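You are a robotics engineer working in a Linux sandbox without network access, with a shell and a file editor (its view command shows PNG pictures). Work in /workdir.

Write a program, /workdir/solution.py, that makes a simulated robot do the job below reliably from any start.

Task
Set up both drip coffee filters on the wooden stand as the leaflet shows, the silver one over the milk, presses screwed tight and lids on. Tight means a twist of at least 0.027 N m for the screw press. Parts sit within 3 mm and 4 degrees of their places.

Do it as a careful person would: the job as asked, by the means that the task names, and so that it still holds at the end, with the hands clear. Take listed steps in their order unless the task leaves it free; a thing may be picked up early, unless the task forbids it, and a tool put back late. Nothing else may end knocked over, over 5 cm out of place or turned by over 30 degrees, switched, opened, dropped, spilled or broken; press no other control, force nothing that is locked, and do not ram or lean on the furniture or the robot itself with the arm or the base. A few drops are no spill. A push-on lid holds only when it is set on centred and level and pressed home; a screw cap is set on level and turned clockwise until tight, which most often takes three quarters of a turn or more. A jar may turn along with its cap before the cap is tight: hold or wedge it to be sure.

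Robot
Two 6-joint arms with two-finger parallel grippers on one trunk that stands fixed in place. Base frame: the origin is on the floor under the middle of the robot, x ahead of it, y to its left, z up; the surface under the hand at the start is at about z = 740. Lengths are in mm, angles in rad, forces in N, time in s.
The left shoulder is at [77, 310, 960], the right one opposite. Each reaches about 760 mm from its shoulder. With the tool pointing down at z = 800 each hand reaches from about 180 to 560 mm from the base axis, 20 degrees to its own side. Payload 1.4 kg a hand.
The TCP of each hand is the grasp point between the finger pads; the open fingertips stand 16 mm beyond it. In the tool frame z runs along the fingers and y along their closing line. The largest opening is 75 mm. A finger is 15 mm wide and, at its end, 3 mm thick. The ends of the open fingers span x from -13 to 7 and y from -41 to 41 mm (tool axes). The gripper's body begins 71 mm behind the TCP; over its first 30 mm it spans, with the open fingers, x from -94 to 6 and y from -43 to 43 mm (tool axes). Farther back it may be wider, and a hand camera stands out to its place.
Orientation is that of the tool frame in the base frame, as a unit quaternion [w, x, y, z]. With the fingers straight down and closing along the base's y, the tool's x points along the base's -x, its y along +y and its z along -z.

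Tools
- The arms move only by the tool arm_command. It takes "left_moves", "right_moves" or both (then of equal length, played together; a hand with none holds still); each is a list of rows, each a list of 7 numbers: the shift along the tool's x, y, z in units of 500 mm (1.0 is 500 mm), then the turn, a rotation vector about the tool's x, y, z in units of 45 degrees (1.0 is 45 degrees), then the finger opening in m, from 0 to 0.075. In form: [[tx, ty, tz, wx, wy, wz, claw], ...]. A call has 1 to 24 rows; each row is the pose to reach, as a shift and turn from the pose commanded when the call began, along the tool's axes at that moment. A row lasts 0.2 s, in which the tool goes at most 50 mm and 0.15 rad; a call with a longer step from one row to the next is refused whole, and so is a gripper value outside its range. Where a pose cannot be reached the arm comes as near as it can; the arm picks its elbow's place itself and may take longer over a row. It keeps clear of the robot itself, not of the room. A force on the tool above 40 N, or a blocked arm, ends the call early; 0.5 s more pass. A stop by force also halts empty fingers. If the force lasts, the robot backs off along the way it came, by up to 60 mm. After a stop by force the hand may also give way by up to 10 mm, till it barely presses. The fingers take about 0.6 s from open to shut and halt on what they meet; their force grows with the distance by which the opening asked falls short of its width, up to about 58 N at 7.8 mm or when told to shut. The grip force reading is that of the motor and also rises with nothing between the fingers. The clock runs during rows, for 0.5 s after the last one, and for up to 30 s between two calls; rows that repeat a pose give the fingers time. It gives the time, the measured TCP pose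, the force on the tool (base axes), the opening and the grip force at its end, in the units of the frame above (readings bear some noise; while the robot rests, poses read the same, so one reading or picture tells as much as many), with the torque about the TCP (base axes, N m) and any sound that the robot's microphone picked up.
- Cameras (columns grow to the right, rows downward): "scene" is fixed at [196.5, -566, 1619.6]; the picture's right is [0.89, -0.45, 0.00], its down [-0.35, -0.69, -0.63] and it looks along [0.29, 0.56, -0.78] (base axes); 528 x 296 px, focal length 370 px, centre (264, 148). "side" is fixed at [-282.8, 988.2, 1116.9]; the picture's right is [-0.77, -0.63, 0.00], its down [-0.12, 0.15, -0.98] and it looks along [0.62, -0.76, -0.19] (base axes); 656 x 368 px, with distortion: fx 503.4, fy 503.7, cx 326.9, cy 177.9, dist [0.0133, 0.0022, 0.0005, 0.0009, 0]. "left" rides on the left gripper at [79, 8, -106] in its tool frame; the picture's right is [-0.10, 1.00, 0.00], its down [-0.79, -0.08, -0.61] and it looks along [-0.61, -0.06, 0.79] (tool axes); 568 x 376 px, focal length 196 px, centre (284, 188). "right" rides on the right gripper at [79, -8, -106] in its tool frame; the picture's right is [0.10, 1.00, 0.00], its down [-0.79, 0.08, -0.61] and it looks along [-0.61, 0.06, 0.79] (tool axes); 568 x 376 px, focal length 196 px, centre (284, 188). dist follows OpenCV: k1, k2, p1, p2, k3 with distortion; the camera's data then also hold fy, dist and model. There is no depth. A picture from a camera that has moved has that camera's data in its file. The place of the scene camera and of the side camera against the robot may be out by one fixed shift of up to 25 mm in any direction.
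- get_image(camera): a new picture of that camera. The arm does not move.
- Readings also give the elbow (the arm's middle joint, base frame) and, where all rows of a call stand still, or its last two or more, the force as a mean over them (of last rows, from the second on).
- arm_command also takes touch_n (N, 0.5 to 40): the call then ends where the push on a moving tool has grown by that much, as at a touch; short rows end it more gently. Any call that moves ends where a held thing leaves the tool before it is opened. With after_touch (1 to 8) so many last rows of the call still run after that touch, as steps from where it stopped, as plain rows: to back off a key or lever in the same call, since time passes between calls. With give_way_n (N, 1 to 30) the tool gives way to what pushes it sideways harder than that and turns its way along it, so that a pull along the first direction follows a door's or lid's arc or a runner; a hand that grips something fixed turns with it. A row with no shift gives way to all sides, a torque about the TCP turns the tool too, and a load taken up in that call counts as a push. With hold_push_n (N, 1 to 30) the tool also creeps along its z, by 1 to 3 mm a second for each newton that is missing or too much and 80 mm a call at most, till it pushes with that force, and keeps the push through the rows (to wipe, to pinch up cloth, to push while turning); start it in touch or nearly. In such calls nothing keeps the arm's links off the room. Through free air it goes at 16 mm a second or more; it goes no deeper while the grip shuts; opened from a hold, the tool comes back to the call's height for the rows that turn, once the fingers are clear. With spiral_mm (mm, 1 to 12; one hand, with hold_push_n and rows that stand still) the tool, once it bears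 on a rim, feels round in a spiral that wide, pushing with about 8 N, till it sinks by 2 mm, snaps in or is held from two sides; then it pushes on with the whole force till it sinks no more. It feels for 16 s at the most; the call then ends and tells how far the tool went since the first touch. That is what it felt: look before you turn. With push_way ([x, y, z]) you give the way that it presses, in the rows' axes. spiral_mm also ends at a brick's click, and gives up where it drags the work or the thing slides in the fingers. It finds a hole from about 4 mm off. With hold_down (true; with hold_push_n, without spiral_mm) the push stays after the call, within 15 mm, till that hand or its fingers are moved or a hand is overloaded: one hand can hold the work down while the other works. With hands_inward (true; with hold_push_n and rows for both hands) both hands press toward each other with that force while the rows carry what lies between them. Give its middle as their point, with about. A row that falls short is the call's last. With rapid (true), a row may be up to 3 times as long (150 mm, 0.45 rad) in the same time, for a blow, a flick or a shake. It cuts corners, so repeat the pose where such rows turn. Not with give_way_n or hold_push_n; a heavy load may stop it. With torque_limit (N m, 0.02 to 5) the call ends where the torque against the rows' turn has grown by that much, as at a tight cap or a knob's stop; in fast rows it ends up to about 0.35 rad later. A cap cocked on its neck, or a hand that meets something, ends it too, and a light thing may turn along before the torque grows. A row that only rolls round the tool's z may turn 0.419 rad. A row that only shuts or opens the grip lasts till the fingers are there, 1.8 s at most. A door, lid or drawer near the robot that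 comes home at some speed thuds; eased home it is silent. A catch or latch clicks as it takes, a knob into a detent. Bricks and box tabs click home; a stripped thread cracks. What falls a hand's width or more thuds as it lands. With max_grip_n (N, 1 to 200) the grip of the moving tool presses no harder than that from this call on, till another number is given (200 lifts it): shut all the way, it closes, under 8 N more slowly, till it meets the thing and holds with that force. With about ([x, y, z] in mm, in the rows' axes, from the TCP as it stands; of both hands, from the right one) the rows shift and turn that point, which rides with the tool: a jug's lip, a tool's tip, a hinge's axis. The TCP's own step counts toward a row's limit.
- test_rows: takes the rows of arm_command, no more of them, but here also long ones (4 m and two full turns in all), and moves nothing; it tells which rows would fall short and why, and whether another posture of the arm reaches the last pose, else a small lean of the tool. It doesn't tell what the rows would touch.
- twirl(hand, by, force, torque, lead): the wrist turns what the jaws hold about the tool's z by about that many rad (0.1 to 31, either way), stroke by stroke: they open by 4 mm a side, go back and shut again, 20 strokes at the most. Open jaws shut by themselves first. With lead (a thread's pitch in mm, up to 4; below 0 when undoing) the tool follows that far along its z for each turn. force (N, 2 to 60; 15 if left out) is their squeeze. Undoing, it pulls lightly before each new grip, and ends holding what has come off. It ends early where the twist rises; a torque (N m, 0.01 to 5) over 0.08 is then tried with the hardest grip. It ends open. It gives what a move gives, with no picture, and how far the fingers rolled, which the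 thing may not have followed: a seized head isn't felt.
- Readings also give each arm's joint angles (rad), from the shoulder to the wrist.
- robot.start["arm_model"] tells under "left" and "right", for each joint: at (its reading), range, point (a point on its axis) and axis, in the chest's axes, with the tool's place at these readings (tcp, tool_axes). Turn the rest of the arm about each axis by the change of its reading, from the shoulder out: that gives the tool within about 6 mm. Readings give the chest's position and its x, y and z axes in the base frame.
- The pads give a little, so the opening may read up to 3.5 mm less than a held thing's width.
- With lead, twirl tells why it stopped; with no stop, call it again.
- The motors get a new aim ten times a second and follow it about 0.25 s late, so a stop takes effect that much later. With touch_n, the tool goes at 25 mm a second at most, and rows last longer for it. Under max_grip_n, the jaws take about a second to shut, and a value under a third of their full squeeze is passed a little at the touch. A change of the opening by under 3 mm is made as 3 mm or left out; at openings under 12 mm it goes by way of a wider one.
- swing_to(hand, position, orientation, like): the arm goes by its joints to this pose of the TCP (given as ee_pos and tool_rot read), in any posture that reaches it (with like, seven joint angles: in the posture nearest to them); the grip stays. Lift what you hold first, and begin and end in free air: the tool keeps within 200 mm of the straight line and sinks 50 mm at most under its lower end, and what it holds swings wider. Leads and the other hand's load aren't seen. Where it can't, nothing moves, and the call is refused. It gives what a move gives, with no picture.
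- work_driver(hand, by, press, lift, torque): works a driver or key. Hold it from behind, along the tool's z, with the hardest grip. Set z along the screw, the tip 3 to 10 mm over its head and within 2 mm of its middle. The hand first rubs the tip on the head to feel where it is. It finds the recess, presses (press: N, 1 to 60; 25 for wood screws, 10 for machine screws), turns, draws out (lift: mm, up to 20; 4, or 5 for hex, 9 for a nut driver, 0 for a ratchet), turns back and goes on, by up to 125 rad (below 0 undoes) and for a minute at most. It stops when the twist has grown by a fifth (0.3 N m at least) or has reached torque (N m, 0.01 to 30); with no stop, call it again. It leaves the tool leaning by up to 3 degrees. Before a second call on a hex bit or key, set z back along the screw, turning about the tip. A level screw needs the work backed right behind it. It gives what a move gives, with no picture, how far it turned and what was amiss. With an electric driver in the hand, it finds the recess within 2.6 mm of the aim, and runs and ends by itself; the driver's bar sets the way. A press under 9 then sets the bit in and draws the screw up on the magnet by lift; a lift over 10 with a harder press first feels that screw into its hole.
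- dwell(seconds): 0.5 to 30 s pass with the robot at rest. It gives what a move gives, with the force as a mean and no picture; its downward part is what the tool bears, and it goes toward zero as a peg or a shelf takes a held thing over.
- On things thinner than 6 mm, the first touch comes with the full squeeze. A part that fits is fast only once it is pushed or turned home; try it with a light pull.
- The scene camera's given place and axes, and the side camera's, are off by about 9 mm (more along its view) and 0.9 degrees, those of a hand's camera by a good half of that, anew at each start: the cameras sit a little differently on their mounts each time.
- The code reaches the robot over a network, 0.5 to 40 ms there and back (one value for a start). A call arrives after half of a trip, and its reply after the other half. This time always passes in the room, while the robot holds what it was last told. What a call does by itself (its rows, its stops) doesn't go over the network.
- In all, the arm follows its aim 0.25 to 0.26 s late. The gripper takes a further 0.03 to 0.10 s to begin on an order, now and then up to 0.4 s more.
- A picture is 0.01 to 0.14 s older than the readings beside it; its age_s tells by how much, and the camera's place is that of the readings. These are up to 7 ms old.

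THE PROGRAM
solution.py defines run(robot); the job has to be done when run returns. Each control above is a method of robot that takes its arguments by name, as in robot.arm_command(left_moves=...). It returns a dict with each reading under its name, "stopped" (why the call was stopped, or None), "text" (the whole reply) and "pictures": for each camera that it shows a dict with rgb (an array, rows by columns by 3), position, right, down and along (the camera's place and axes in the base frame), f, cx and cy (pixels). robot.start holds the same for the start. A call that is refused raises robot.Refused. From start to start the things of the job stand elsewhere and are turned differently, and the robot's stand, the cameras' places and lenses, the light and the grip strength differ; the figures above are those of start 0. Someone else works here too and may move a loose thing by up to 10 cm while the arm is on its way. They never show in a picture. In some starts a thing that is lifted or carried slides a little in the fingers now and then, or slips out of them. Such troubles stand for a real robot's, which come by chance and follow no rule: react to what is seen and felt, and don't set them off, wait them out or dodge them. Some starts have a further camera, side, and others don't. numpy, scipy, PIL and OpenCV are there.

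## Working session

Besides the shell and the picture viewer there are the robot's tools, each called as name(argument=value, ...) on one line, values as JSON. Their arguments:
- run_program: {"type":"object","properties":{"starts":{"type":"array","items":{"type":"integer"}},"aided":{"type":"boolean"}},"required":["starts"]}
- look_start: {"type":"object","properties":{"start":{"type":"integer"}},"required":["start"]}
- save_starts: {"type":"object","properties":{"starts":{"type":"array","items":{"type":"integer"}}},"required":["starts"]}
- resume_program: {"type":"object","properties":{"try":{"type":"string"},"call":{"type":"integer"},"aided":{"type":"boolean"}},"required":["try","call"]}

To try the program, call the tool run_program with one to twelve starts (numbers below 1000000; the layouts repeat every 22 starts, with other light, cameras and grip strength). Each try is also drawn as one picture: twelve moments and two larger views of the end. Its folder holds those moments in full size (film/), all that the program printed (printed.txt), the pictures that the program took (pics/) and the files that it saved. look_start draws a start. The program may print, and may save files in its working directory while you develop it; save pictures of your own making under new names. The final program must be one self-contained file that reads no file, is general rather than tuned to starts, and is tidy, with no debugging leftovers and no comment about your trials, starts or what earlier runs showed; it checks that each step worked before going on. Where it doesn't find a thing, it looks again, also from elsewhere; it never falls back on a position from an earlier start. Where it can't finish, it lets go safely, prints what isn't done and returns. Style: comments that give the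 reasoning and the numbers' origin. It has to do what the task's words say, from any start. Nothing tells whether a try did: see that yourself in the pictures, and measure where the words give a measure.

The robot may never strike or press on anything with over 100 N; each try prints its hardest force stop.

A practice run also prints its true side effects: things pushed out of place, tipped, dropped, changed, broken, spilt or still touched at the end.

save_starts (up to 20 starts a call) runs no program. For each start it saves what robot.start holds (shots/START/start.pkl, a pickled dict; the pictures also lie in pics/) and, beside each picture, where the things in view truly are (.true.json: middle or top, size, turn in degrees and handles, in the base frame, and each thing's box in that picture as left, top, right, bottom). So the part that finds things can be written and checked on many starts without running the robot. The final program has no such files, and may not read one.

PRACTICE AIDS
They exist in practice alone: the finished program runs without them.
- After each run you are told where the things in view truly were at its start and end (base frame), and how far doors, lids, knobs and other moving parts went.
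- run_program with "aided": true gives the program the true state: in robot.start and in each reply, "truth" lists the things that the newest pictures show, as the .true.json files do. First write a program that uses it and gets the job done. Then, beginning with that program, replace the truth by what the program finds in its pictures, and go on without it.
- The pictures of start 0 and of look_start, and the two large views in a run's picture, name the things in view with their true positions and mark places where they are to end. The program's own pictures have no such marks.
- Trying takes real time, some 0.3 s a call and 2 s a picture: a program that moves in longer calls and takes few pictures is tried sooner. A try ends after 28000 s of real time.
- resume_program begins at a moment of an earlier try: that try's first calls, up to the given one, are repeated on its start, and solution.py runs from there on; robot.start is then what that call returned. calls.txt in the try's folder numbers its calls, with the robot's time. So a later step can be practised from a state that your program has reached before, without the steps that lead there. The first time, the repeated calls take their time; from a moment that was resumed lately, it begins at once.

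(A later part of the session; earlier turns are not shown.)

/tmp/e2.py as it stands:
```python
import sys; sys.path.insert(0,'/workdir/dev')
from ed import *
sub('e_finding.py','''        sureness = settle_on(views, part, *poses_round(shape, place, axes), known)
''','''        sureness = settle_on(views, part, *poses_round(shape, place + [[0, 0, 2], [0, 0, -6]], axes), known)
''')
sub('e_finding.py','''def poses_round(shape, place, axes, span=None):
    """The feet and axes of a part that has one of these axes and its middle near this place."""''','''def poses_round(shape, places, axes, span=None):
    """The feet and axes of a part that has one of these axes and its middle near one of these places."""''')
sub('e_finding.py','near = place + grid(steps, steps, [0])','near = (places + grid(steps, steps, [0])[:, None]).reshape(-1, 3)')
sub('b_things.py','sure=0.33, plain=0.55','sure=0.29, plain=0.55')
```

```bash
cd /workdir; ls; cat /tmp/a.txt; ls -la /tmp/cmds_*; ps aux | grep python | head
```

```text
__pycache__
dev
pics
runs
shots
solution.py
src
src_020
src_024
src_025
src_026
src_027
src_028
src_031
src_032
src_033
start0
-rw-r--r-- 1 agent agent 288295 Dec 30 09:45 /tmp/cmds_ref_033_start1.pkl
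-rw-r--r-- 1 agent agent 350812 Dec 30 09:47 /tmp/cmds_ref_033_start9.pkl
agent    13136  0.0  0.1   5260  4152 ?        S    09:48   0:00 sh -c python dev/cmds.py ref 033_start9 e7.py; python dev/cmds.py ref 033_start4 e7.py
agent    13212  0.0  0.0   4320  2648 ?        S    09:51   0:00 grep python
```

```bash
cd /workdir; cat dev/final.sh dev/build.sh dev/hook.py dev/cmds.py dev/replay.py dev/e2.py dev/e7.py; wc -l src/*.py
```

```text
#!/bin/bash
# the final file: src without the note lines
cd /workdir; cat src/[a-y]_*.py | grep -v '^ *note(' > solution.py; python -m py_compile solution.py && wc -l solution.py; awk 'length>120{print FNR": "length": "$0}' solution.py; grep -n "note(" solution.py
#!/bin/bash
# usage: build.sh [hook files...]
cd /workdir; cat src/[a-y]_*.py "$@" > solution.py; python -m py_compile solution.py && wc -l solution.py


# ---- dev hook
import pickle, time, traceback
np.set_printoptions(precision=1, suppress=True, linewidth=200, legacy='1.25')
class Recorder:
    def __init__(s, robot):
        s._r = robot; s.start = robot.start; s.Refused = robot.Refused; s.f = open('calls.pkl', 'wb'); s.n = 0; s.truth = {}; s.t = 0; s.all = []
        pickle.dump(('start', {}, robot.start), s.f); s.note(robot.start)
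    def note(s, r):
        s.t = r.get('time_s', s.t); s.seen = [t for t in r.get('truth', []) if 'size' in t]
        s.truth.update({(t['name'], 'press' in t['name'] and t['centre'][1] > 0): t for t in s.seen}); s.all = list(s.truth.values())
    def __getattr__(s, name):
        def call(**kw):
            r = getattr(s._r, name)(**kw); s.n += 1
            pickle.dump((name, kw, {k: (v[:1500] if k == 'text' else v) for k, v in r.items()}), s.f); s.f.flush(); s.note(r)
            return r
        return call

LOGF = open('log.txt', 'w'); G = {}; DATA = []
KEY = {'glass': ('glass of', 'tumbler'), 'saucer': ('silver filter saucer', 'red filter saucer'), 'chamber': ('silver filter chamber', 'red filter chamber'), 'press': ('screw press',) * 2, 'lid': ('silver filter lid', 'red filter lid')}
def true_of(part, seen=None):
    seen = G['r'].seen if seen is None else seen
    if isinstance(part, Stand): c = [t for t in seen if 'stand' in t['name']]
    else: c = [t for t in seen if KEY[part.shape.name][part.side < 0] in t['name']]
    t = min(c, key=lambda t: norm(np.array(t['centre']) - part.position), default=None)
    return None if t is None or norm(np.array(t['centre']) - part.position) > 150 else t
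def middle(part): return part.position + part.axis * part.shape.height / 2
def to_true(p): return G['turn'] @ (p - G['mine']) + G['true'] if 'turn' in G else p
def err(part):
    t = true_of(part)
    return '?' if t is None else '%s t%d/%d' % (to_true(middle(part)) - t['centre'], part.lean, t['tilt'])
def note(kind, *a):
    r = G['r']; o = a
    if kind == 'surveyed':
        J = G['job'] = a[0]; t = true_of(J.stand, r.all)
        if t:
            d = (t['yaw'] - np.degrees(np.arctan2(J.stand.turn[1, 0], J.stand.turn[0, 0])) + 90) % 180 - 90
            G.update(turn=rot(UP * np.radians(d)), mine=J.stand.position, true=np.array([*t['centre'][:2], TABLE])); r.seen = r.all
        o = [err(p) for p in J.parts] + [np.degrees(h.error.value[3:6]) for h in J.arms] + [h.mount_shift for h in J.arms] + [(b.position, b.half) for b in J.clutter[:1]]
    if kind == 'sight': o = 'a%.2f' % a[1].agreement, err(a[1]), 'trim', a[0].trim * 1e3
    if kind == 'hold':
        foot, ax = a[0].hold; o = 'a%.2f' % a[1].agreement, 'pad(ahead,side,h)', (PAD - foot) @ stance(a[0].hold, np.zeros(3), UP, 0)[1].T, 'tilt %.1f %.1f' % (np.degrees(np.arctan2(-ax[0], -ax[2])), np.degrees(ax[1])), err(a[1])
    if kind in ('seat', 'seated', 'askew'):
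        arm, part, way, seen = a; J = G['job']; t = true_of(part); u = true_of(part.below or J.stand); Y = rot(UP * np.arctan2(arm.pose[1][0, 1] * -1, arm.pose[1][1, 1]))
        mine = part.position - (part.below.position if part.below else J.stand.recess(part.side)); tw = None
        if t and u:
            c = np.array(u['centre'], float)
            if part.below is None:
                d = rot(UP * np.radians(u['yaw']))[:, 0] * 60; c = min(c + d, c - d, key=lambda p: norm(p[:2] - t['centre'][:2]))
            tw = (np.array(t['centre']) - c) * [1, 1, 0] @ Y + UP * (t['foot_top_z'][0] - J.seat(part)[2])
        o = 'rel', mine * [1, 1, 0] @ Y - UP * way[2], 'true', tw, 't%.1f/%s' % (part.lean, t and t['tilt']), 'a', ' '.join('%.2f' % s.agreement for s in seen), 'trim', arm.trim * 1e3, 'F', arm.read('contact_force')
        DATA.append(dict(kind=kind, n=r.n, shape=part.shape.name, side=part.side, arm=arm.name, mine=mine @ Y, way=way @ Y, true=tw, tilt=np.degrees(np.arccos(-arm.pose[1][2, 2]))))
    if kind in ('press', 'stroke'):
        arm, press = a[:2]; J = G['job']; t = true_of(press); u = true_of(press.below); o = []
        if kind == 'press':
            o = ['a%.2f/%.2f' % (press.agreement, press.below.agreement), 'sunk %.1f' % (J.seat(press)[2] - press.position[2])]
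            if t and u: o += ['true %.0f' % (u['centre'][2] + 11.5 - t['centre'][2]), 'rel', (t['yaw'] - u['yaw']) % 360, 'ch', u['yaw'], u['centre'], u['tilt']]
        else: o = [a[2], 'Tz', arm.read('wrist_torque')[2], 'F', arm.read('contact_force'), 'w', arm.read('grip_width')]
    if kind == 'centre':
        arm, press, off, across = a; J = G['job']; t = true_of(press); u = true_of(J.stand, r.all); tw = None; ch = true_of(press.below)
        if t:
            c = np.array(u['centre'], float); d = rot(UP * np.radians(u['yaw']))[:, 0] * 60; tw = (t['centre'] - min(c + d, c - d, key=lambda p: norm(p[:2] - t['centre'][:2])))[:2], t['centre'][2], t['tilt'], ch and (np.subtract(ch['centre'], t['centre'])[:2], ch['tilt'])
        o = off[:2], 'across %.1f true %.1f' % (off @ across, tw[0] @ across[:2] if tw else np.nan), tw
    print('%d %.0fs %s' % (r.n, r.t, kind), *o, file=LOGF, flush=True)
def begin(robot):
    G['r'] = robot = Recorder(robot); return robot
def finish():
    pickle.dump(DATA, open('data.pkl', 'wb'))
SNAP = open('snaps.pkl', 'wb')
def dump_state(J):
    th = lambda t: dict(position=t.position, turn=t.turn, **{k: getattr(t, k) for k in ('seated', 'tight', 'may_be_seated', 'half', 'top') if hasattr(t, k)})
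    return dict(stand=th(J.stand), parts=[th(p) for p in J.parts], clutter=[th(c) for c in J.clutter], gauge={k: G[k] for k in ('turn', 'mine', 'true') if k in G},
                arms=[dict(value=a.error.value.copy(), held=a.held and J.parts.index(a.held), **{k: copy.deepcopy(getattr(a, k)) for k in ('mount_shift', 'play', 'trim', 'hold', 'grasp', 'droop', 'opening')}) for a in J.arms])
def snapped(name):
    old = getattr(Job, name)
    def new(J, arm, *a, **k):
        if name != 'sight' or not a[1]:
            _dump((name, G['r'].n + 1, J.arms.index(arm), J.parts.index(a[0]) if a else None, dump_state(J)), SNAP); SNAP.flush()
        return old(J, arm, *a, **k)
    setattr(Job, name, new)
_dump = pickle.dump
for _n in ('sight', 'sight_seat', 'sits_right', 'sight_press'): snapped(_n)
"""cmds.py TAG RUN [hook]: replay a recorded run and store the commands that the current source gives"""
import sys,pickle,time; sys.path.insert(0,'/workdir/dev')
import replay
tag,run=sys.argv[1:3]; hooks=('hook.py',sys.argv[3] if len(sys.argv)>3 else 'e2.py'); out=[]
class Fake(replay.Fake):
        s.f=open(path,'rb'); s.start=pickle.load(s.f)[2]; s.i=0
    def __getattr__(s,name):
        def call(**kw):
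            try: c=pickle.load(s.f)
            except EOFError: raise replay.End(f'ended at {s.i+1}')
            if c[0]!=name: raise replay.End(f'diverged at {s.i+1} {name}')
            s.i+=1; out.append((name,kw)); return c[2]
        return call
m=replay.load(hooks); m._dump=lambda *a:None; t0=time.time()
try: m.run(Fake(f'/workdir/runs/{run}/calls.pkl'))
except replay.End as e: print(e)
pickle.dump(out,open(f'/tmp/cmds_{tag}_{run}.pkl','wb')); print(run,len(out),'%ds'%(time.time()-t0))
if tag!='ref':
    import numpy as np
    ref=pickle.load(open(f'/tmp/cmds_ref_{run}.pkl','rb')); worst=(0,0)
    for i,(a,b) in enumerate(zip(ref,out)):
        assert a[0]==b[0] and a[1].keys()==b[1].keys(),(i,a,b)
        for k in a[1]:
            if isinstance(a[1][k],str): assert a[1][k]==b[1][k]
            else:
                x,y=np.array(a[1][k],float),np.array(b[1][k],float); d=abs(x-y).max() if x.shape==y.shape else 9
                if d>1e-4 and worst[0]<=1e-4: print('first difference at',i+1,d)
                worst=max(worst,(d,i+1))
    print('calls',len(ref),len(out),'worst',worst)
"""Replay a recorded run through the current code: replay(dir, hookfile, watch)"""
import sys,os,pickle,glob,tempfile
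sys.path.insert(0,'/workdir/dev')
import vt
class End(BaseException): pass
class Fake:
    class Refused(Exception): pass
    def __init__(s,C): s.C=C; s.start=C[0][2]; s.i=0
    def __getattr__(s,name):
        def call(**kw):
            if s.i+1>=len(s.C): raise End(f'ended at {s.i+1}')
            if s.C[s.i+1][0]!=name: raise End(f'diverged at {s.i+1} {name}')
            s.i+=1; return s.C[s.i][2]
        return call
def load(hooks=('hook.py','e2.py')):
    os.chdir(tempfile.mkdtemp()); ns={'__name__':'sol'}
    import types; m=types.ModuleType('sol'); sys.modules['sol']=m; ns=m.__dict__
    exec(''.join(open(f).read() for f in sorted(glob.glob(os.environ.get('SRC','/workdir/src')+'/[a-y]_*.py'))+['/workdir/dev/'+h for h in hooks]),ns)
    ns['pickle']=types.SimpleNamespace(dump=lambda *a:None)
    return m
def replay(d,watch=None,hooks=('hook.py','e2.py'),patch=None):
    m=load(hooks); R=Fake(vt.calls(d)); old=m.note
    if patch: patch(m)
    def note(*a):
        old(*a)
        if watch: watch(m,R.i,*a)
    m.note=note
    try: m.run(R)
    except End as e: print(e)
    return m,open('log.txt').read()
def shots(d,W,kinds=None,r=75,size=500,hooks=('hook.py','e2.py')):
    """overlay pictures at the given call numbers (also where the program failed)"""
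    from vt import crop,overlay
    ims={}; last={}
    def patch(m):
        old=m.Arm.look
        def look(s): last['v']=old(s); last['n']=s.robot.n; last['arm']=s; return last['v']
        m.Arm.look=look
    def watch(m,i,kind,*a):
        if i in W and last.get('n')==i and 'job' in m.G:
            J=m.G['job']; v=last['v']; T=[t for t in J.things() if m.norm(t.position-v.position)<170]
            ims[i]=crop(overlay(v,T,4),v,v.position+v.tool@[0,0,30],r,4,size)
            if i==max(W) and kind not in('hold','width'): raise End('done')
    m,log=replay(d,watch,hooks,patch); return [ims[k] for k in sorted(ims)],log
_run=run
def run(robot):
    robot=begin(robot); t0=time.process_time()
    try: _run(robot)
    except Exception as e:
        note('FAIL',traceback.format_exc()); print(repr(e))
    note('END cpu',round(time.process_time()-t0)); finish()
# practice only: turn a saucer over or lay a press down, then let the program do the whole job from there
def lay(J, part):
    shape = part.shape; saucer = part.kind is SAUCER
    takes = J.ways(part, part.position, part.axis, (50, 55), 20)
    for arm, tilt in sorted(takes, key=takes.get):
        spot = takes[arm, tilt][0] < 30 and J.free_spot(part, [(arm, planned_hold(shape, tilt))], tipped(108 if saucer else 100, 12), 60, 20 if saucer else 14)
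        if spot: return arm, tilt, takes[arm, tilt][1], spot
def state(part):
    t = true_of(part, G['r'].all)
    return '%s%s lean %d true %s' % ('' if part.found else 'MISSED ', 'UP' if part.shape is UPTURNED else '', part.lean, t and (t['tilt'], np.round(to_true(part.middle) - t['centre'])))
def run(robot):
    robot = begin(robot); rng = np.random.default_rng(int(abs(robot.start['left_ee_pos'][0] * 1000 + robot.start['right_ee_pos'][1] * 10)))
    J = Job(robot); J.survey(); k0 = int(rng.integers(2)); first = (2, 6)[int(rng.integers(2))]
    try:
        for k in (first + k0, first + 1 - k0, 8 - first + k0):
            part = J.parts[k]; way = lay(J, part)
            if way:
                note('LAY', part.name, way[0].name, *way[1:]); print('lay', part.name)
                J.pick(way[0], part, *way[1:3]); J.set_down(way[0], *way[3]); break
    except J.mishaps as e:
        print('hook trouble', e); note('SETBACK', traceback.format_exc())
    try:
        J.work(); J.retire(); print('todo', [p.name for p in J.to_do()])
    except Exception as e:
        note('FAIL', traceback.format_exc()); print(repr(e))
    finish()
   165 src/a_geometry.py
   304 src/b_things.py
   301 src/c_vision.py
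   187 src/d_arm.py
   233 src/e_finding.py
   162 src/f_planning.py
   677 src/g_job.py
  2029 total
```

```bash
cd /workdir; cat src/a_geometry.py src/b_things.py
```

```text
"""Set up two drip coffee filters on their wooden stand, as the leaflet shows.

The leaflet's order is kept: the glasses go into the stand's recesses, then come the saucers, the chambers, the screw
presses and the lids, the silver parts over the milk and the red ones over the empty tumbler.

Each part has only 1.5 mm of play in the one below it, while the fingertips lie 2 to 6 degrees and some mm from where
they are read. So the work is guided by the hands' cameras:

1. Both hands take pictures of the table. The stand serves as a target of known size to calibrate arms and cameras,
   and each part is found by fitting its outline to the edges in all pictures at once.
2. Arm and hold are chosen so that one grip serves to take a part and to set it in; failing that, it is put down
   in between and taken anew.
3. On the way in, each picture shows the held part and its seat together, so the arm's errors cancel. After letting
   go, another picture checks that the part sits home.
4. A press is screwed by one hand, which bears down on it so that friction keeps the stack from turning along.
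5. After any setback the hands are freed, the table is searched anew, and the work goes on from what is seen.

Lengths are in mm, forces in N and joint angles in rad; yaw, tilt and lean are in degrees. A pose is a position and a
rotation matrix in the base frame. The sizes of the things and of the hand are measured from pictures of them.
"""

import contextlib
import copy
import itertools
from dataclasses import dataclass, replace

import cv2
import numpy as np

# ---------------------------------------------------------------------------------------------------------------------
# Geometry
# ---------------------------------------------------------------------------------------------------------------------

UP = np.array([0.0, 0.0, 1.0])
# The arm has six joints; the third of its seven readings belongs to none and stays 0.
JOINTS = [0, 1, 3, 4, 5, 6]


def norm(vector):
    return np.linalg.norm(vector, axis=-1)


def unit(vector):
    return vector / (norm(vector)[..., None] + 1e-12)


def grid(*steps):
    """All combinations of these values, one to a row."""
    return np.stack(np.meshgrid(*steps, indexing="ij"), -1).reshape(-1, len(steps))


def rot(vector):
    """The matrix of a rotation vector."""
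    return cv2.Rodrigues(np.asarray(vector, float))[0]


def rotvec(matrix):
    """The rotation vector of a matrix."""
    skew = np.array([matrix[2, 1] - matrix[1, 2], matrix[0, 2] - matrix[2, 0], matrix[1, 0] - matrix[0, 1]]) / 2
    sine = norm(skew)
    return skew if sine < 1e-9 else skew * np.arctan2(sine, (np.trace(matrix) - 1) / 2) / sine


def nearest_rotation(matrix):
    """Axes are given rounded; this makes them square to each other again."""
    u, _, v = np.linalg.svd(matrix)
    return u @ v


def leaning(axis):
    """The shortest turn that takes the vertical to this axis."""
    return rot(unit(np.cross(UP, axis)) * np.arccos(np.clip(axis[2], -1, 1)))


def facing(yaw, tilt):
    """The tool pointing down, tipped forward by tilt and headed along yaw, its jaws level."""
    return rot(UP * np.radians(yaw)) @ rot([0, -np.radians(tilt), 0]) @ np.diag([-1.0, 1.0, -1.0])


def slides(directions):
    """Shifts along these directions as twists: the motion of the origin, then the turn."""
    return np.hstack([directions, np.zeros_like(directions)])


def turns(points, directions):
    """Turns about the axes through these points as twists."""
    return np.hstack([np.cross(points, directions), directions])


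def line(start, end, count):
    """So many rows of a point and its tangent along a straight line."""
    share = (np.arange(count) + 0.5)[:, None] / count
    return np.hstack([start + share * np.subtract(end, start), np.tile(unit(np.subtract(end, start)), (count, 1))])


def arc(radius, height, start, end, count):
    """So many rows of a point and its tangent along a level arc round the z axis."""
    angle = start + (end - start) * (np.arange(count) + 0.5) / count
    c, s, zero = np.cos(angle), np.sin(angle), np.zeros(count)
    return np.array([radius * c, radius * s, zero + height, -s, c, zero]).T


def ring(radius, height, count):
    """So many points all round a level circle."""
    return arc(radius, height, 0, 2 * np.pi, count)[:, :3]


def tipped(lean, count):
    """So many axes all round, each this far off the vertical."""
    return ring(np.sin(np.radians(lean)), np.cos(np.radians(lean)), count)


def beyond(a, b):
    """The distance from a square corner, from the distances outside of its two faces; below 0 inside."""
    return np.hypot(np.maximum(a, 0), np.maximum(b, 0)) + np.minimum(np.maximum(a, b), 0)


class Chain:
    """One arm's joints as the robot's own model has them: yaw, shoulder, elbow, and the wrist's pitch, swing, roll."""

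    def __init__(self, start, hand):
        model, chest = start["arm_model"][hand], np.array(start["chest position"])
        self.zero = np.array(model["at"])[JOINTS]
        self.low, self.high = np.array(model["range"])[JOINTS].T
        self.points = np.array(model["point"])[JOINTS] + chest
        self.axes = unit(np.array(model["axis"])[JOINTS])
        self.tcp = np.array(model["tcp"]) + chest
        self.tool = nearest_rotation(np.array(model["tool_axes"]).T)
        # Restate the chain with the first joint at 0 and the three wrist axes square to each other.
        square = self.zero.copy()
        square[0], square[4] = 0, np.pi / 2
        self.tcp, self.tool, self.points, self.axes = self.forward(square)
        self.zero = square
        self.wrist = self.points[5] + self.axes[5] * ((self.points[4] - self.points[5]) @ self.axes[5])
        self.wrist_axes = np.array([self.axes[3], self.axes[4], np.cross(self.axes[3], self.axes[4])]).T

    def forward(self, q):
        """The tool's pose at these joint angles, then a point on each joint's axis and each axis."""
        turn, shift, points, axes = np.eye(3), np.zeros(3), [], []
        for point, axis, angle in zip(self.points, self.axes, q - self.zero):
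            points.append(turn @ point + shift)
            axes.append(turn @ axis)
            turn = turn @ rot(axis * angle)
            shift = points[-1] - turn @ point
        return turn @ self.tcp + shift, turn @ self.tool, np.array(points), np.array(axes)

    def inverse(self, position, tool, bend=(-np.inf, np.inf)):
        """The joint angles for this pose, or for the nearest one with the elbow's angle inside of bend."""
        def flat(vector):
            return complex(vector[2], vector[0])

        turn = tool @ self.tool.T
        wrist = position + turn @ (self.wrist - self.tcp) - self.points[0]
        yaw = np.arctan2(wrist[1], wrist[0])
        back = rot(-UP * yaw)
        m = self.wrist_axes.T @ back @ turn @ self.wrist_axes
        pitch, swing, roll = np.arctan2(-m[1, 2], m[2, 2]), np.arcsin(m[0, 2]), np.arctan2(m[0, 1], m[0, 0])
        # Upper arm and forearm make a triangle in the arm's plane, written here in complex numbers z + ix.
        upper, fore = flat(self.points[2] - self.points[1]), flat(self.points[3] - self.points[2])
        goal = flat(back @ wrist + self.points[0] - self.points[1])
        goal -= flat(self.wrist - self.points[3]) * np.exp(1j * pitch)
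        cosine = (abs(goal) ** 2 - abs(upper) ** 2 - abs(fore) ** 2) / (2 * abs(upper) * abs(fore))
        elbow = np.clip(np.arccos(np.clip(cosine, -1, 1)) - np.angle(fore / upper), *(bend - self.zero[2]))
        shoulder = np.angle(goal / (upper + fore * np.exp(1j * elbow)))
        return self.zero + [yaw * self.axes[0, 2], shoulder, elbow, pitch - shoulder - elbow, swing, roll]


# ---------------------------------------------------------------------------------------------------------------------
# The things on the table, and the hand
# ---------------------------------------------------------------------------------------------------------------------

# The table's height is given. The parts are laid out on two boards, 8 mm thick.
TABLE = 740.0
BOARD = 748.0
# The stand is 230 x 120 x 21 mm. Its recesses are 10 mm deep and lie 60 mm to either side of its middle.
STAND_HALF = np.array([115.0, 60.0])
STAND_TOP = 761.0
RECESS_FLOOR = 751.0
RECESS_RADIUS = 29.4
RECESS_AT = 60.0
# The washing trug beside the boards is 300 x 235 x 85 mm.
TRUG_HALF = np.array([150, 117.5])
TRUG_RIM = 825.0
# Which part of a rim shows as an edge: all of it, or the part toward or away from the camera.
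ALL, NEAR, FAR = 0, 1, -1


@dataclass(eq=False)
class Shape:
    """A round part, measured up from its foot."""

    name: str
    rims: list           # radius, height and side of each circular edge
    walls: list          # radius, lower and upper height of each cylinder that it is made of
    discs: list          # radius and height of each face that hides what lies behind it
    height: float
    rise: float          # how far its foot sits over the foot of the part that carries it
    entry: float         # how far its foot then lies under that part's rim
    grip_height: float   # where the pads take it, with the fingertips clear of any flange and of its seat
    grip_width: float    # what the jaws read there
    opening: float       # the jaws' opening on the way there: some mm wider, yet narrow enough to pass the neighbours
    leeway: tuple        # how far the pads may miss that spot, across and along the axis
    sure: float          # the least score of a find on the table: over what look-alikes get, under what the part gets
    plain: float         # the same for its agreement with a close picture of its seat
    weight: float = 0.3

    @property
    def radius(self):
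        return max(wall[0] for wall in self.walls)

    def foot(self, place, axis):
        """Where the foot is when the part stands, leans or lies with its middle over this place."""
        rise = axis[..., 2:]
        lifts = [radius * np.sqrt(1 - rise ** 2) - height * rise for radius, *ends in self.walls for height in ends]
        return place - axis * [1, 1, 0] * self.height / 2 + UP * np.max(lifts, 0) * (rise < 0.5)


GLASS = Shape("glass", rims=[(28.2, 82, ALL), (24.6, 82, ALL), (27.5, 0.5, NEAR)], walls=[(28, 0, 82)], discs=[],
              height=82, rise=0, entry=10, grip_height=58, grip_width=55.5, opening=70, leeway=(3, 5),
              sure=0.24, plain=0.45, weight=1.6)
SAUCER = Shape("saucer", rims=[(40, 8, FAR), (39.7, 6.4, NEAR), (27.5, 17, FAR), (29.3, 17, NEAR), (29.2, 8.3, NEAR)],
               walls=[(23.5, 0, 6), (40, 6, 8), (29.3, 8, 17)], discs=[(40, 7)],
               height=17, rise=76, entry=6, grip_height=15.5, grip_width=58.8, opening=72, leeway=(3, 2.3),
               sure=0.41, plain=0.6)
CHAMBER = Shape("chamber", rims=[(24.1, 52, ALL), (25.7, 0.4, NEAR)], walls=[(26, 0, 52)], discs=[(26, 0)],
                height=52, rise=8, entry=9, grip_height=34, grip_width=51.5, opening=65, leeway=(3, 4),
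                sure=0.43, plain=0.56)
PRESS = Shape("press", rims=[(21.8, 2, FAR), (21.8, 0, NEAR), (6.8, 33, FAR)],
              walls=[(22, 0, 2), (4.4, 2, 21), (7, 21, 33)], discs=[(22, 1), (7, 32)],
              height=33, rise=21, entry=31, grip_height=28.5, grip_width=13.8, opening=23, leeway=(2.5, 2.3),
              sure=0.29, plain=0.55)
LID = Shape("lid", rims=[(29, 7, FAR), (29, 6, NEAR), (6.2, 24.6, FAR), (6.4, 13.3, NEAR)],
            walls=[(22.5, 0, 6), (29, 6, 7), (6.5, 13, 25)], discs=[(28.6, 6.5), (18, 10), (6.5, 24)],
            height=25, rise=46, entry=6, grip_height=21.5, grip_width=12.8, opening=30, leeway=(2.5, 2.3),
            sure=0.39, plain=0.7)
# A saucer that has landed on its face is taken by its spigot.
UPTURNED = replace(SAUCER, rims=[(40, 11, FAR), (39.7, 9.4, NEAR), (23.3, 17, NEAR), (23.5, 11.3, NEAR)],
                   walls=[(29.3, 0, 9), (40, 9, 11), (23.5, 11, 17)], discs=[(40, 10)],
                   grip_height=18.5, grip_width=47, opening=62, leeway=(3, 1.5))
# The knob of a press that has fallen over lies on the table, which stops the fingertips a few mm early.
TOPPLED = replace(PRESS, leeway=(5, 3))


def outline(shape, distance, step):
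    """The edges of a shape seen from this distance along x, each as rows of a point and a tangent every step mm."""
    pieces = []
    for radius, height, side in shape.rims:
        graze = np.arccos(radius / max(distance, radius))
        start, end = {ALL: (0, 2 * np.pi), NEAR: (-graze, graze), FAR: (graze, 2 * np.pi - graze)}[side]
        pieces.append(arc(radius, height, start, end, int(np.ceil(radius * (end - start) / step))))
    for radius, low, high in shape.walls:
        # The sides of a lower wall are too few pixels long to count.
        if high - low > 7:
            x = radius ** 2 / max(distance, radius)
            for y in np.sqrt(radius ** 2 - x ** 2) * np.array([1, -1]):
                pieces.append(line([x, y, low], [x, y, high], int(np.ceil((high - low) / step))))
    return pieces


def toward(eye, position, axis):
    """Axes with z along the part's axis and x toward the eye, and the eye's distance from that axis."""
    across = np.cross(axis, eye - position)
    y = unit(across)
    return np.stack([np.cross(y, axis), y, np.broadcast_to(axis, y.shape)], -1), norm(across)


class Unknown:
    """Numbers that the pictures refine: how far they now lie from their prior, and how far they are likely to."""

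    def __init__(self, spread):
        self.spread = np.array(spread, float)
        self.value = np.zeros(len(self.spread))


class Thing:
    """Something on the table, with a pose that can be fitted to pictures."""

    # The share of its outline that lay on an edge in the last fit: 0.5 to 0.9 where it is, under 0.35 elsewhere.
    agreement = 0.0

    def __init__(self, position, turn):
        self.put(position, turn)

    def put(self, position, turn, spread=(0,) * 6, pivot=0.0):
        """Take this pose as the prior. By spread, it may shift along its axes and turn round them, pivot mm up."""
        self.prior, self.pivot, self.error = (np.array(position, float), turn), pivot, Unknown(spread)

    def loosen(self, spread):
        """Take the present pose as the prior."""
        self.put(self.position, self.turn, spread)

    def start_at(self, position, turn):
        """Let the next fit begin at this pose, though it is still drawn toward the prior."""
        origin, axes = self.prior
        shift = position - origin + (turn - axes)[:, 2] * self.pivot
        self.error.value = np.concatenate([shift @ axes, rotvec(turn @ axes.T) @ axes]) * (self.error.spread > 0)

    @property
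    def position(self):
        origin, axes = self.prior
        swing = (axes - self.turn)[:, 2] * self.pivot if self.pivot else 0
        return origin + axes @ self.error.value[:3] + swing

    @property
    def turn(self):
        axes = self.prior[1]
        return rot(axes @ self.error.value[3:]) @ axes

    def twists(self):
        """How it moves with each of its six errors."""
        axes = self.prior[1].T
        return np.vstack([slides(axes), turns(self.position + self.turn[:, 2] * self.pivot, axes)])


class Part(Thing):
    """A glass or a part of a filter. Its position is the middle of its foot."""

    def __init__(self, name, shape, position=(0, 0, 0), axis=UP):
        super().__init__(position, leaning(axis))
        self.name = name
        self.kind = self.shape = shape   # what it is, and what it looks like the way it rests
        self.side, self.below = 0, None  # its recess (1 or -1), and the part that is to carry it
        self.found = False
        self.may_be_seated = False       # it has been on its way to its seat, so that is where to look first
        self.seated = self.askew = self.tight = False
        self.places_tried, self.ways_tried = [], []

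    @property
    def axis(self):
        return self.turn[:, 2]

    @property
    def lean(self):
        return np.degrees(np.arccos(min(self.axis[2], 1)))

    @property
    def lies(self):
        return self.lean > 60

    @property
    def middle(self):
        return self.position + self.axis * self.shape.height / 2

    def edges(self, eye, step):
        """Points and tangents of its outline as seen from the eye."""
        frame, distance = toward(eye, self.position, self.axis)
        local = np.vstack(outline(self.shape, distance, step))
        return self.position + local[:, :3] @ frame.T, local[:, 3:] @ frame.T

    def distance(self, points):
        local = (points - self.position) @ self.turn
        out, up = norm(local[..., :2]), local[..., 2]
        return np.min([beyond(out - radius, np.maximum(low - up, up - high))
                       for radius, low, high in self.shape.walls], 0)

    def may_hide(self, eye, thing):
        """A quick test that spares the next one. Glass hides nothing, and no two parts span over 130 mm."""
        aside = norm(np.cross(unit(thing.position - eye), self.position - eye))
        return self.shape is not GLASS and (aside < 130 or isinstance(thing, Stand))

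    def hides(self, eye, points):
        """Whose way to the eye runs through a disc or a wall. These count a hair smaller, to spare their own rims."""
        hidden = np.zeros(len(points), bool)
        start, way = (points - self.position) @ self.turn, unit(eye - points) @ self.turn
        for radius, height in self.shape.discs:
            far = (height - start[:, 2]) / (way[:, 2] + 1e-9)
            hidden |= (far > 1) & (norm(start[:, :2] + far[:, None] * way[:, :2]) < radius - 0.5)
        a, b = (way[:, :2] ** 2).sum(1), (start[:, :2] * way[:, :2]).sum(1)
        for radius, low, high in self.shape.walls:
            square = b ** 2 - a * ((start[:, :2] ** 2).sum(1) - (radius - 0.3) ** 2)
            for sign in (1, -1):
                far = (sign * np.sqrt(abs(square)) - b) / a
                height = start[:, 2] + far * way[:, 2]
                hidden |= (square > 0) & (far > 1) & (height > low) & (height < high) & (far < norm(eye - points))
        return hidden


class Box(Thing):
    """An upright box, turned by heading (rad)."""

    def __init__(self, centre, heading, half, top):
        super().__init__([*centre, TABLE], rot(UP * heading))
        self.half, self.top = np.array(half), top

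    @property
    def corners(self):
        return self.half * [[1, 1], [-1, 1], [-1, -1], [1, -1]]

    def distance(self, points):
        outside = abs((points - self.position) @ self.turn)[..., :2] - self.half
        return beyond(beyond(outside[..., 0], outside[..., 1]), points[..., 2] - self.top)


class Trug(Box):
    def edges(self, eye, step):
        """The straight parts of the rim, between its rounded corners."""
        corners = np.column_stack([self.corners, [self.top - TABLE] * 4])
        local = np.vstack([line(0.9 * a + 0.1 * b, 0.1 * a + 0.9 * b, 25)
                           for a, b in zip(corners, np.roll(corners, -1, 0))])
        return self.position + local[:, :3] @ self.turn.T, local[:, 3:] @ self.turn.T

    def may_hide(self, eye, thing):
        return False


class Stand(Box):
    name = "stand"

    def __init__(self, centre, heading):
        super().__init__(centre, heading, STAND_HALF, STAND_TOP)

    def recess(self, side):
        return self.position + self.turn @ [side * RECESS_AT, 0, RECESS_FLOOR - TABLE]

    def edges(self, eye, step):
        """The rims of the recesses, the top's edges, and the lower edges of the faces that are turned to the eye."""
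        eye, top = (eye - self.position) @ self.turn, STAND_TOP - TABLE
        pieces = [arc(RECESS_RADIUS, top, 0, 2 * np.pi, int(185 / step)) + [x, 0, 0, 0, 0, 0]
                  for x in (RECESS_AT, -RECESS_AT)]
        for a, b in zip(self.corners, np.roll(self.corners, -1, 0)):
            faces_eye = (eye[:2] - a) @ unit(a + b) > 0
            # The shadow at the foot puts the lower edge about 1 mm up.
            for height in (top, 1.2) if faces_eye else (top,):
                pieces.append(line([*a, height], [*b, height], int(norm(b - a) / step / 2)))
        local = np.vstack(pieces)
        return self.position + local[:, :3] @ self.turn.T, local[:, 3:] @ self.turn.T

    def may_hide(self, eye, thing):
        return thing is not self

    def hides(self, eye, points):
        """What lies down in a recess."""
        local = (points - self.position) @ self.turn
        return (abs(local[:, :2]) < STAND_HALF - 1).all(1) & (local[:, 2] < STAND_TOP - TABLE - 0.5)


# Where the robot won't let a hand go: the beam that carries its shoulders, and its trunk.
BODY = [Box([0, 0], 0, [155, 480], 915), Box([0, 0], 0, [125, 130], 1500)]

# One finger in the tool frame, with y counted from its inner face: the two edges that its camera sees, and its hull.
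FINGER_BACK = np.array([[6.5, 2.2, 13.5], [6.5, 7.1, -12.5], [6.5, 24.0, -52.0]])
FINGER_FACE = np.array([[-6.0, 0, 11.5], [-14.0, 0, 3.0], [-26.0, 0, -14.5]])
FINGER_HULL = np.array([[7, 0, 16], [7, 3, 16], [-8, 0, 16], [-8, 3, 16], [7, 8, -13], [7, 0, -62], [7, 27, -62],
                        [-62, 0, -62], [-62, 27, -62]], float)
PALM_HULL = np.array([[x, y, z] for x in (7, -94) for y in (-62, 62) for z in (-58, -130)], float)


def on_finger(points, side, opening):
    return (points + [0, opening / 2, 0]) * [1, side, 1]


def finger_edges(opening):
    pieces = []
    for side, edge in itertools.product((1, -1), (FINGER_BACK, FINGER_FACE)):
        corners = on_finger(edge, side, opening)
        pieces += [line(a, b, int(norm(b - a) / 3)) for a, b in zip(corners, corners[1:])]
    return np.vstack(pieces)


def hand_balls(opening):
    """The hand as balls in the tool frame, one row of x, y, z and radius each. The fingers are bare points."""
    finger = [[x, y, z, 0] for z in (16, 8, 0, -8, -16, -26, -36, -47, -58)
              for x in np.linspace(7, np.interp(z, [-58, 16], [-60, -8]), 3)
              for y in (opening / 2, opening / 2 + np.interp(z, [-58, -13, 16], [26, 7.5, 3]))]
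    rack = grid([-3, -30, -56, -83], [0, 25, opening / 2 + 22], [-72, -92], [11])
    half = np.vstack([finger, rack])
    body = grid([-44], [0], [-115, -150, -190, -230], [48])
    camera = [[30, 0, -125, 12], [55, 0, -122, 12], [85, 5, -113, 19], [85, -5, -113, 19]]
    return np.vstack([half, half * [1, -1, 1, 1], body, camera])
```

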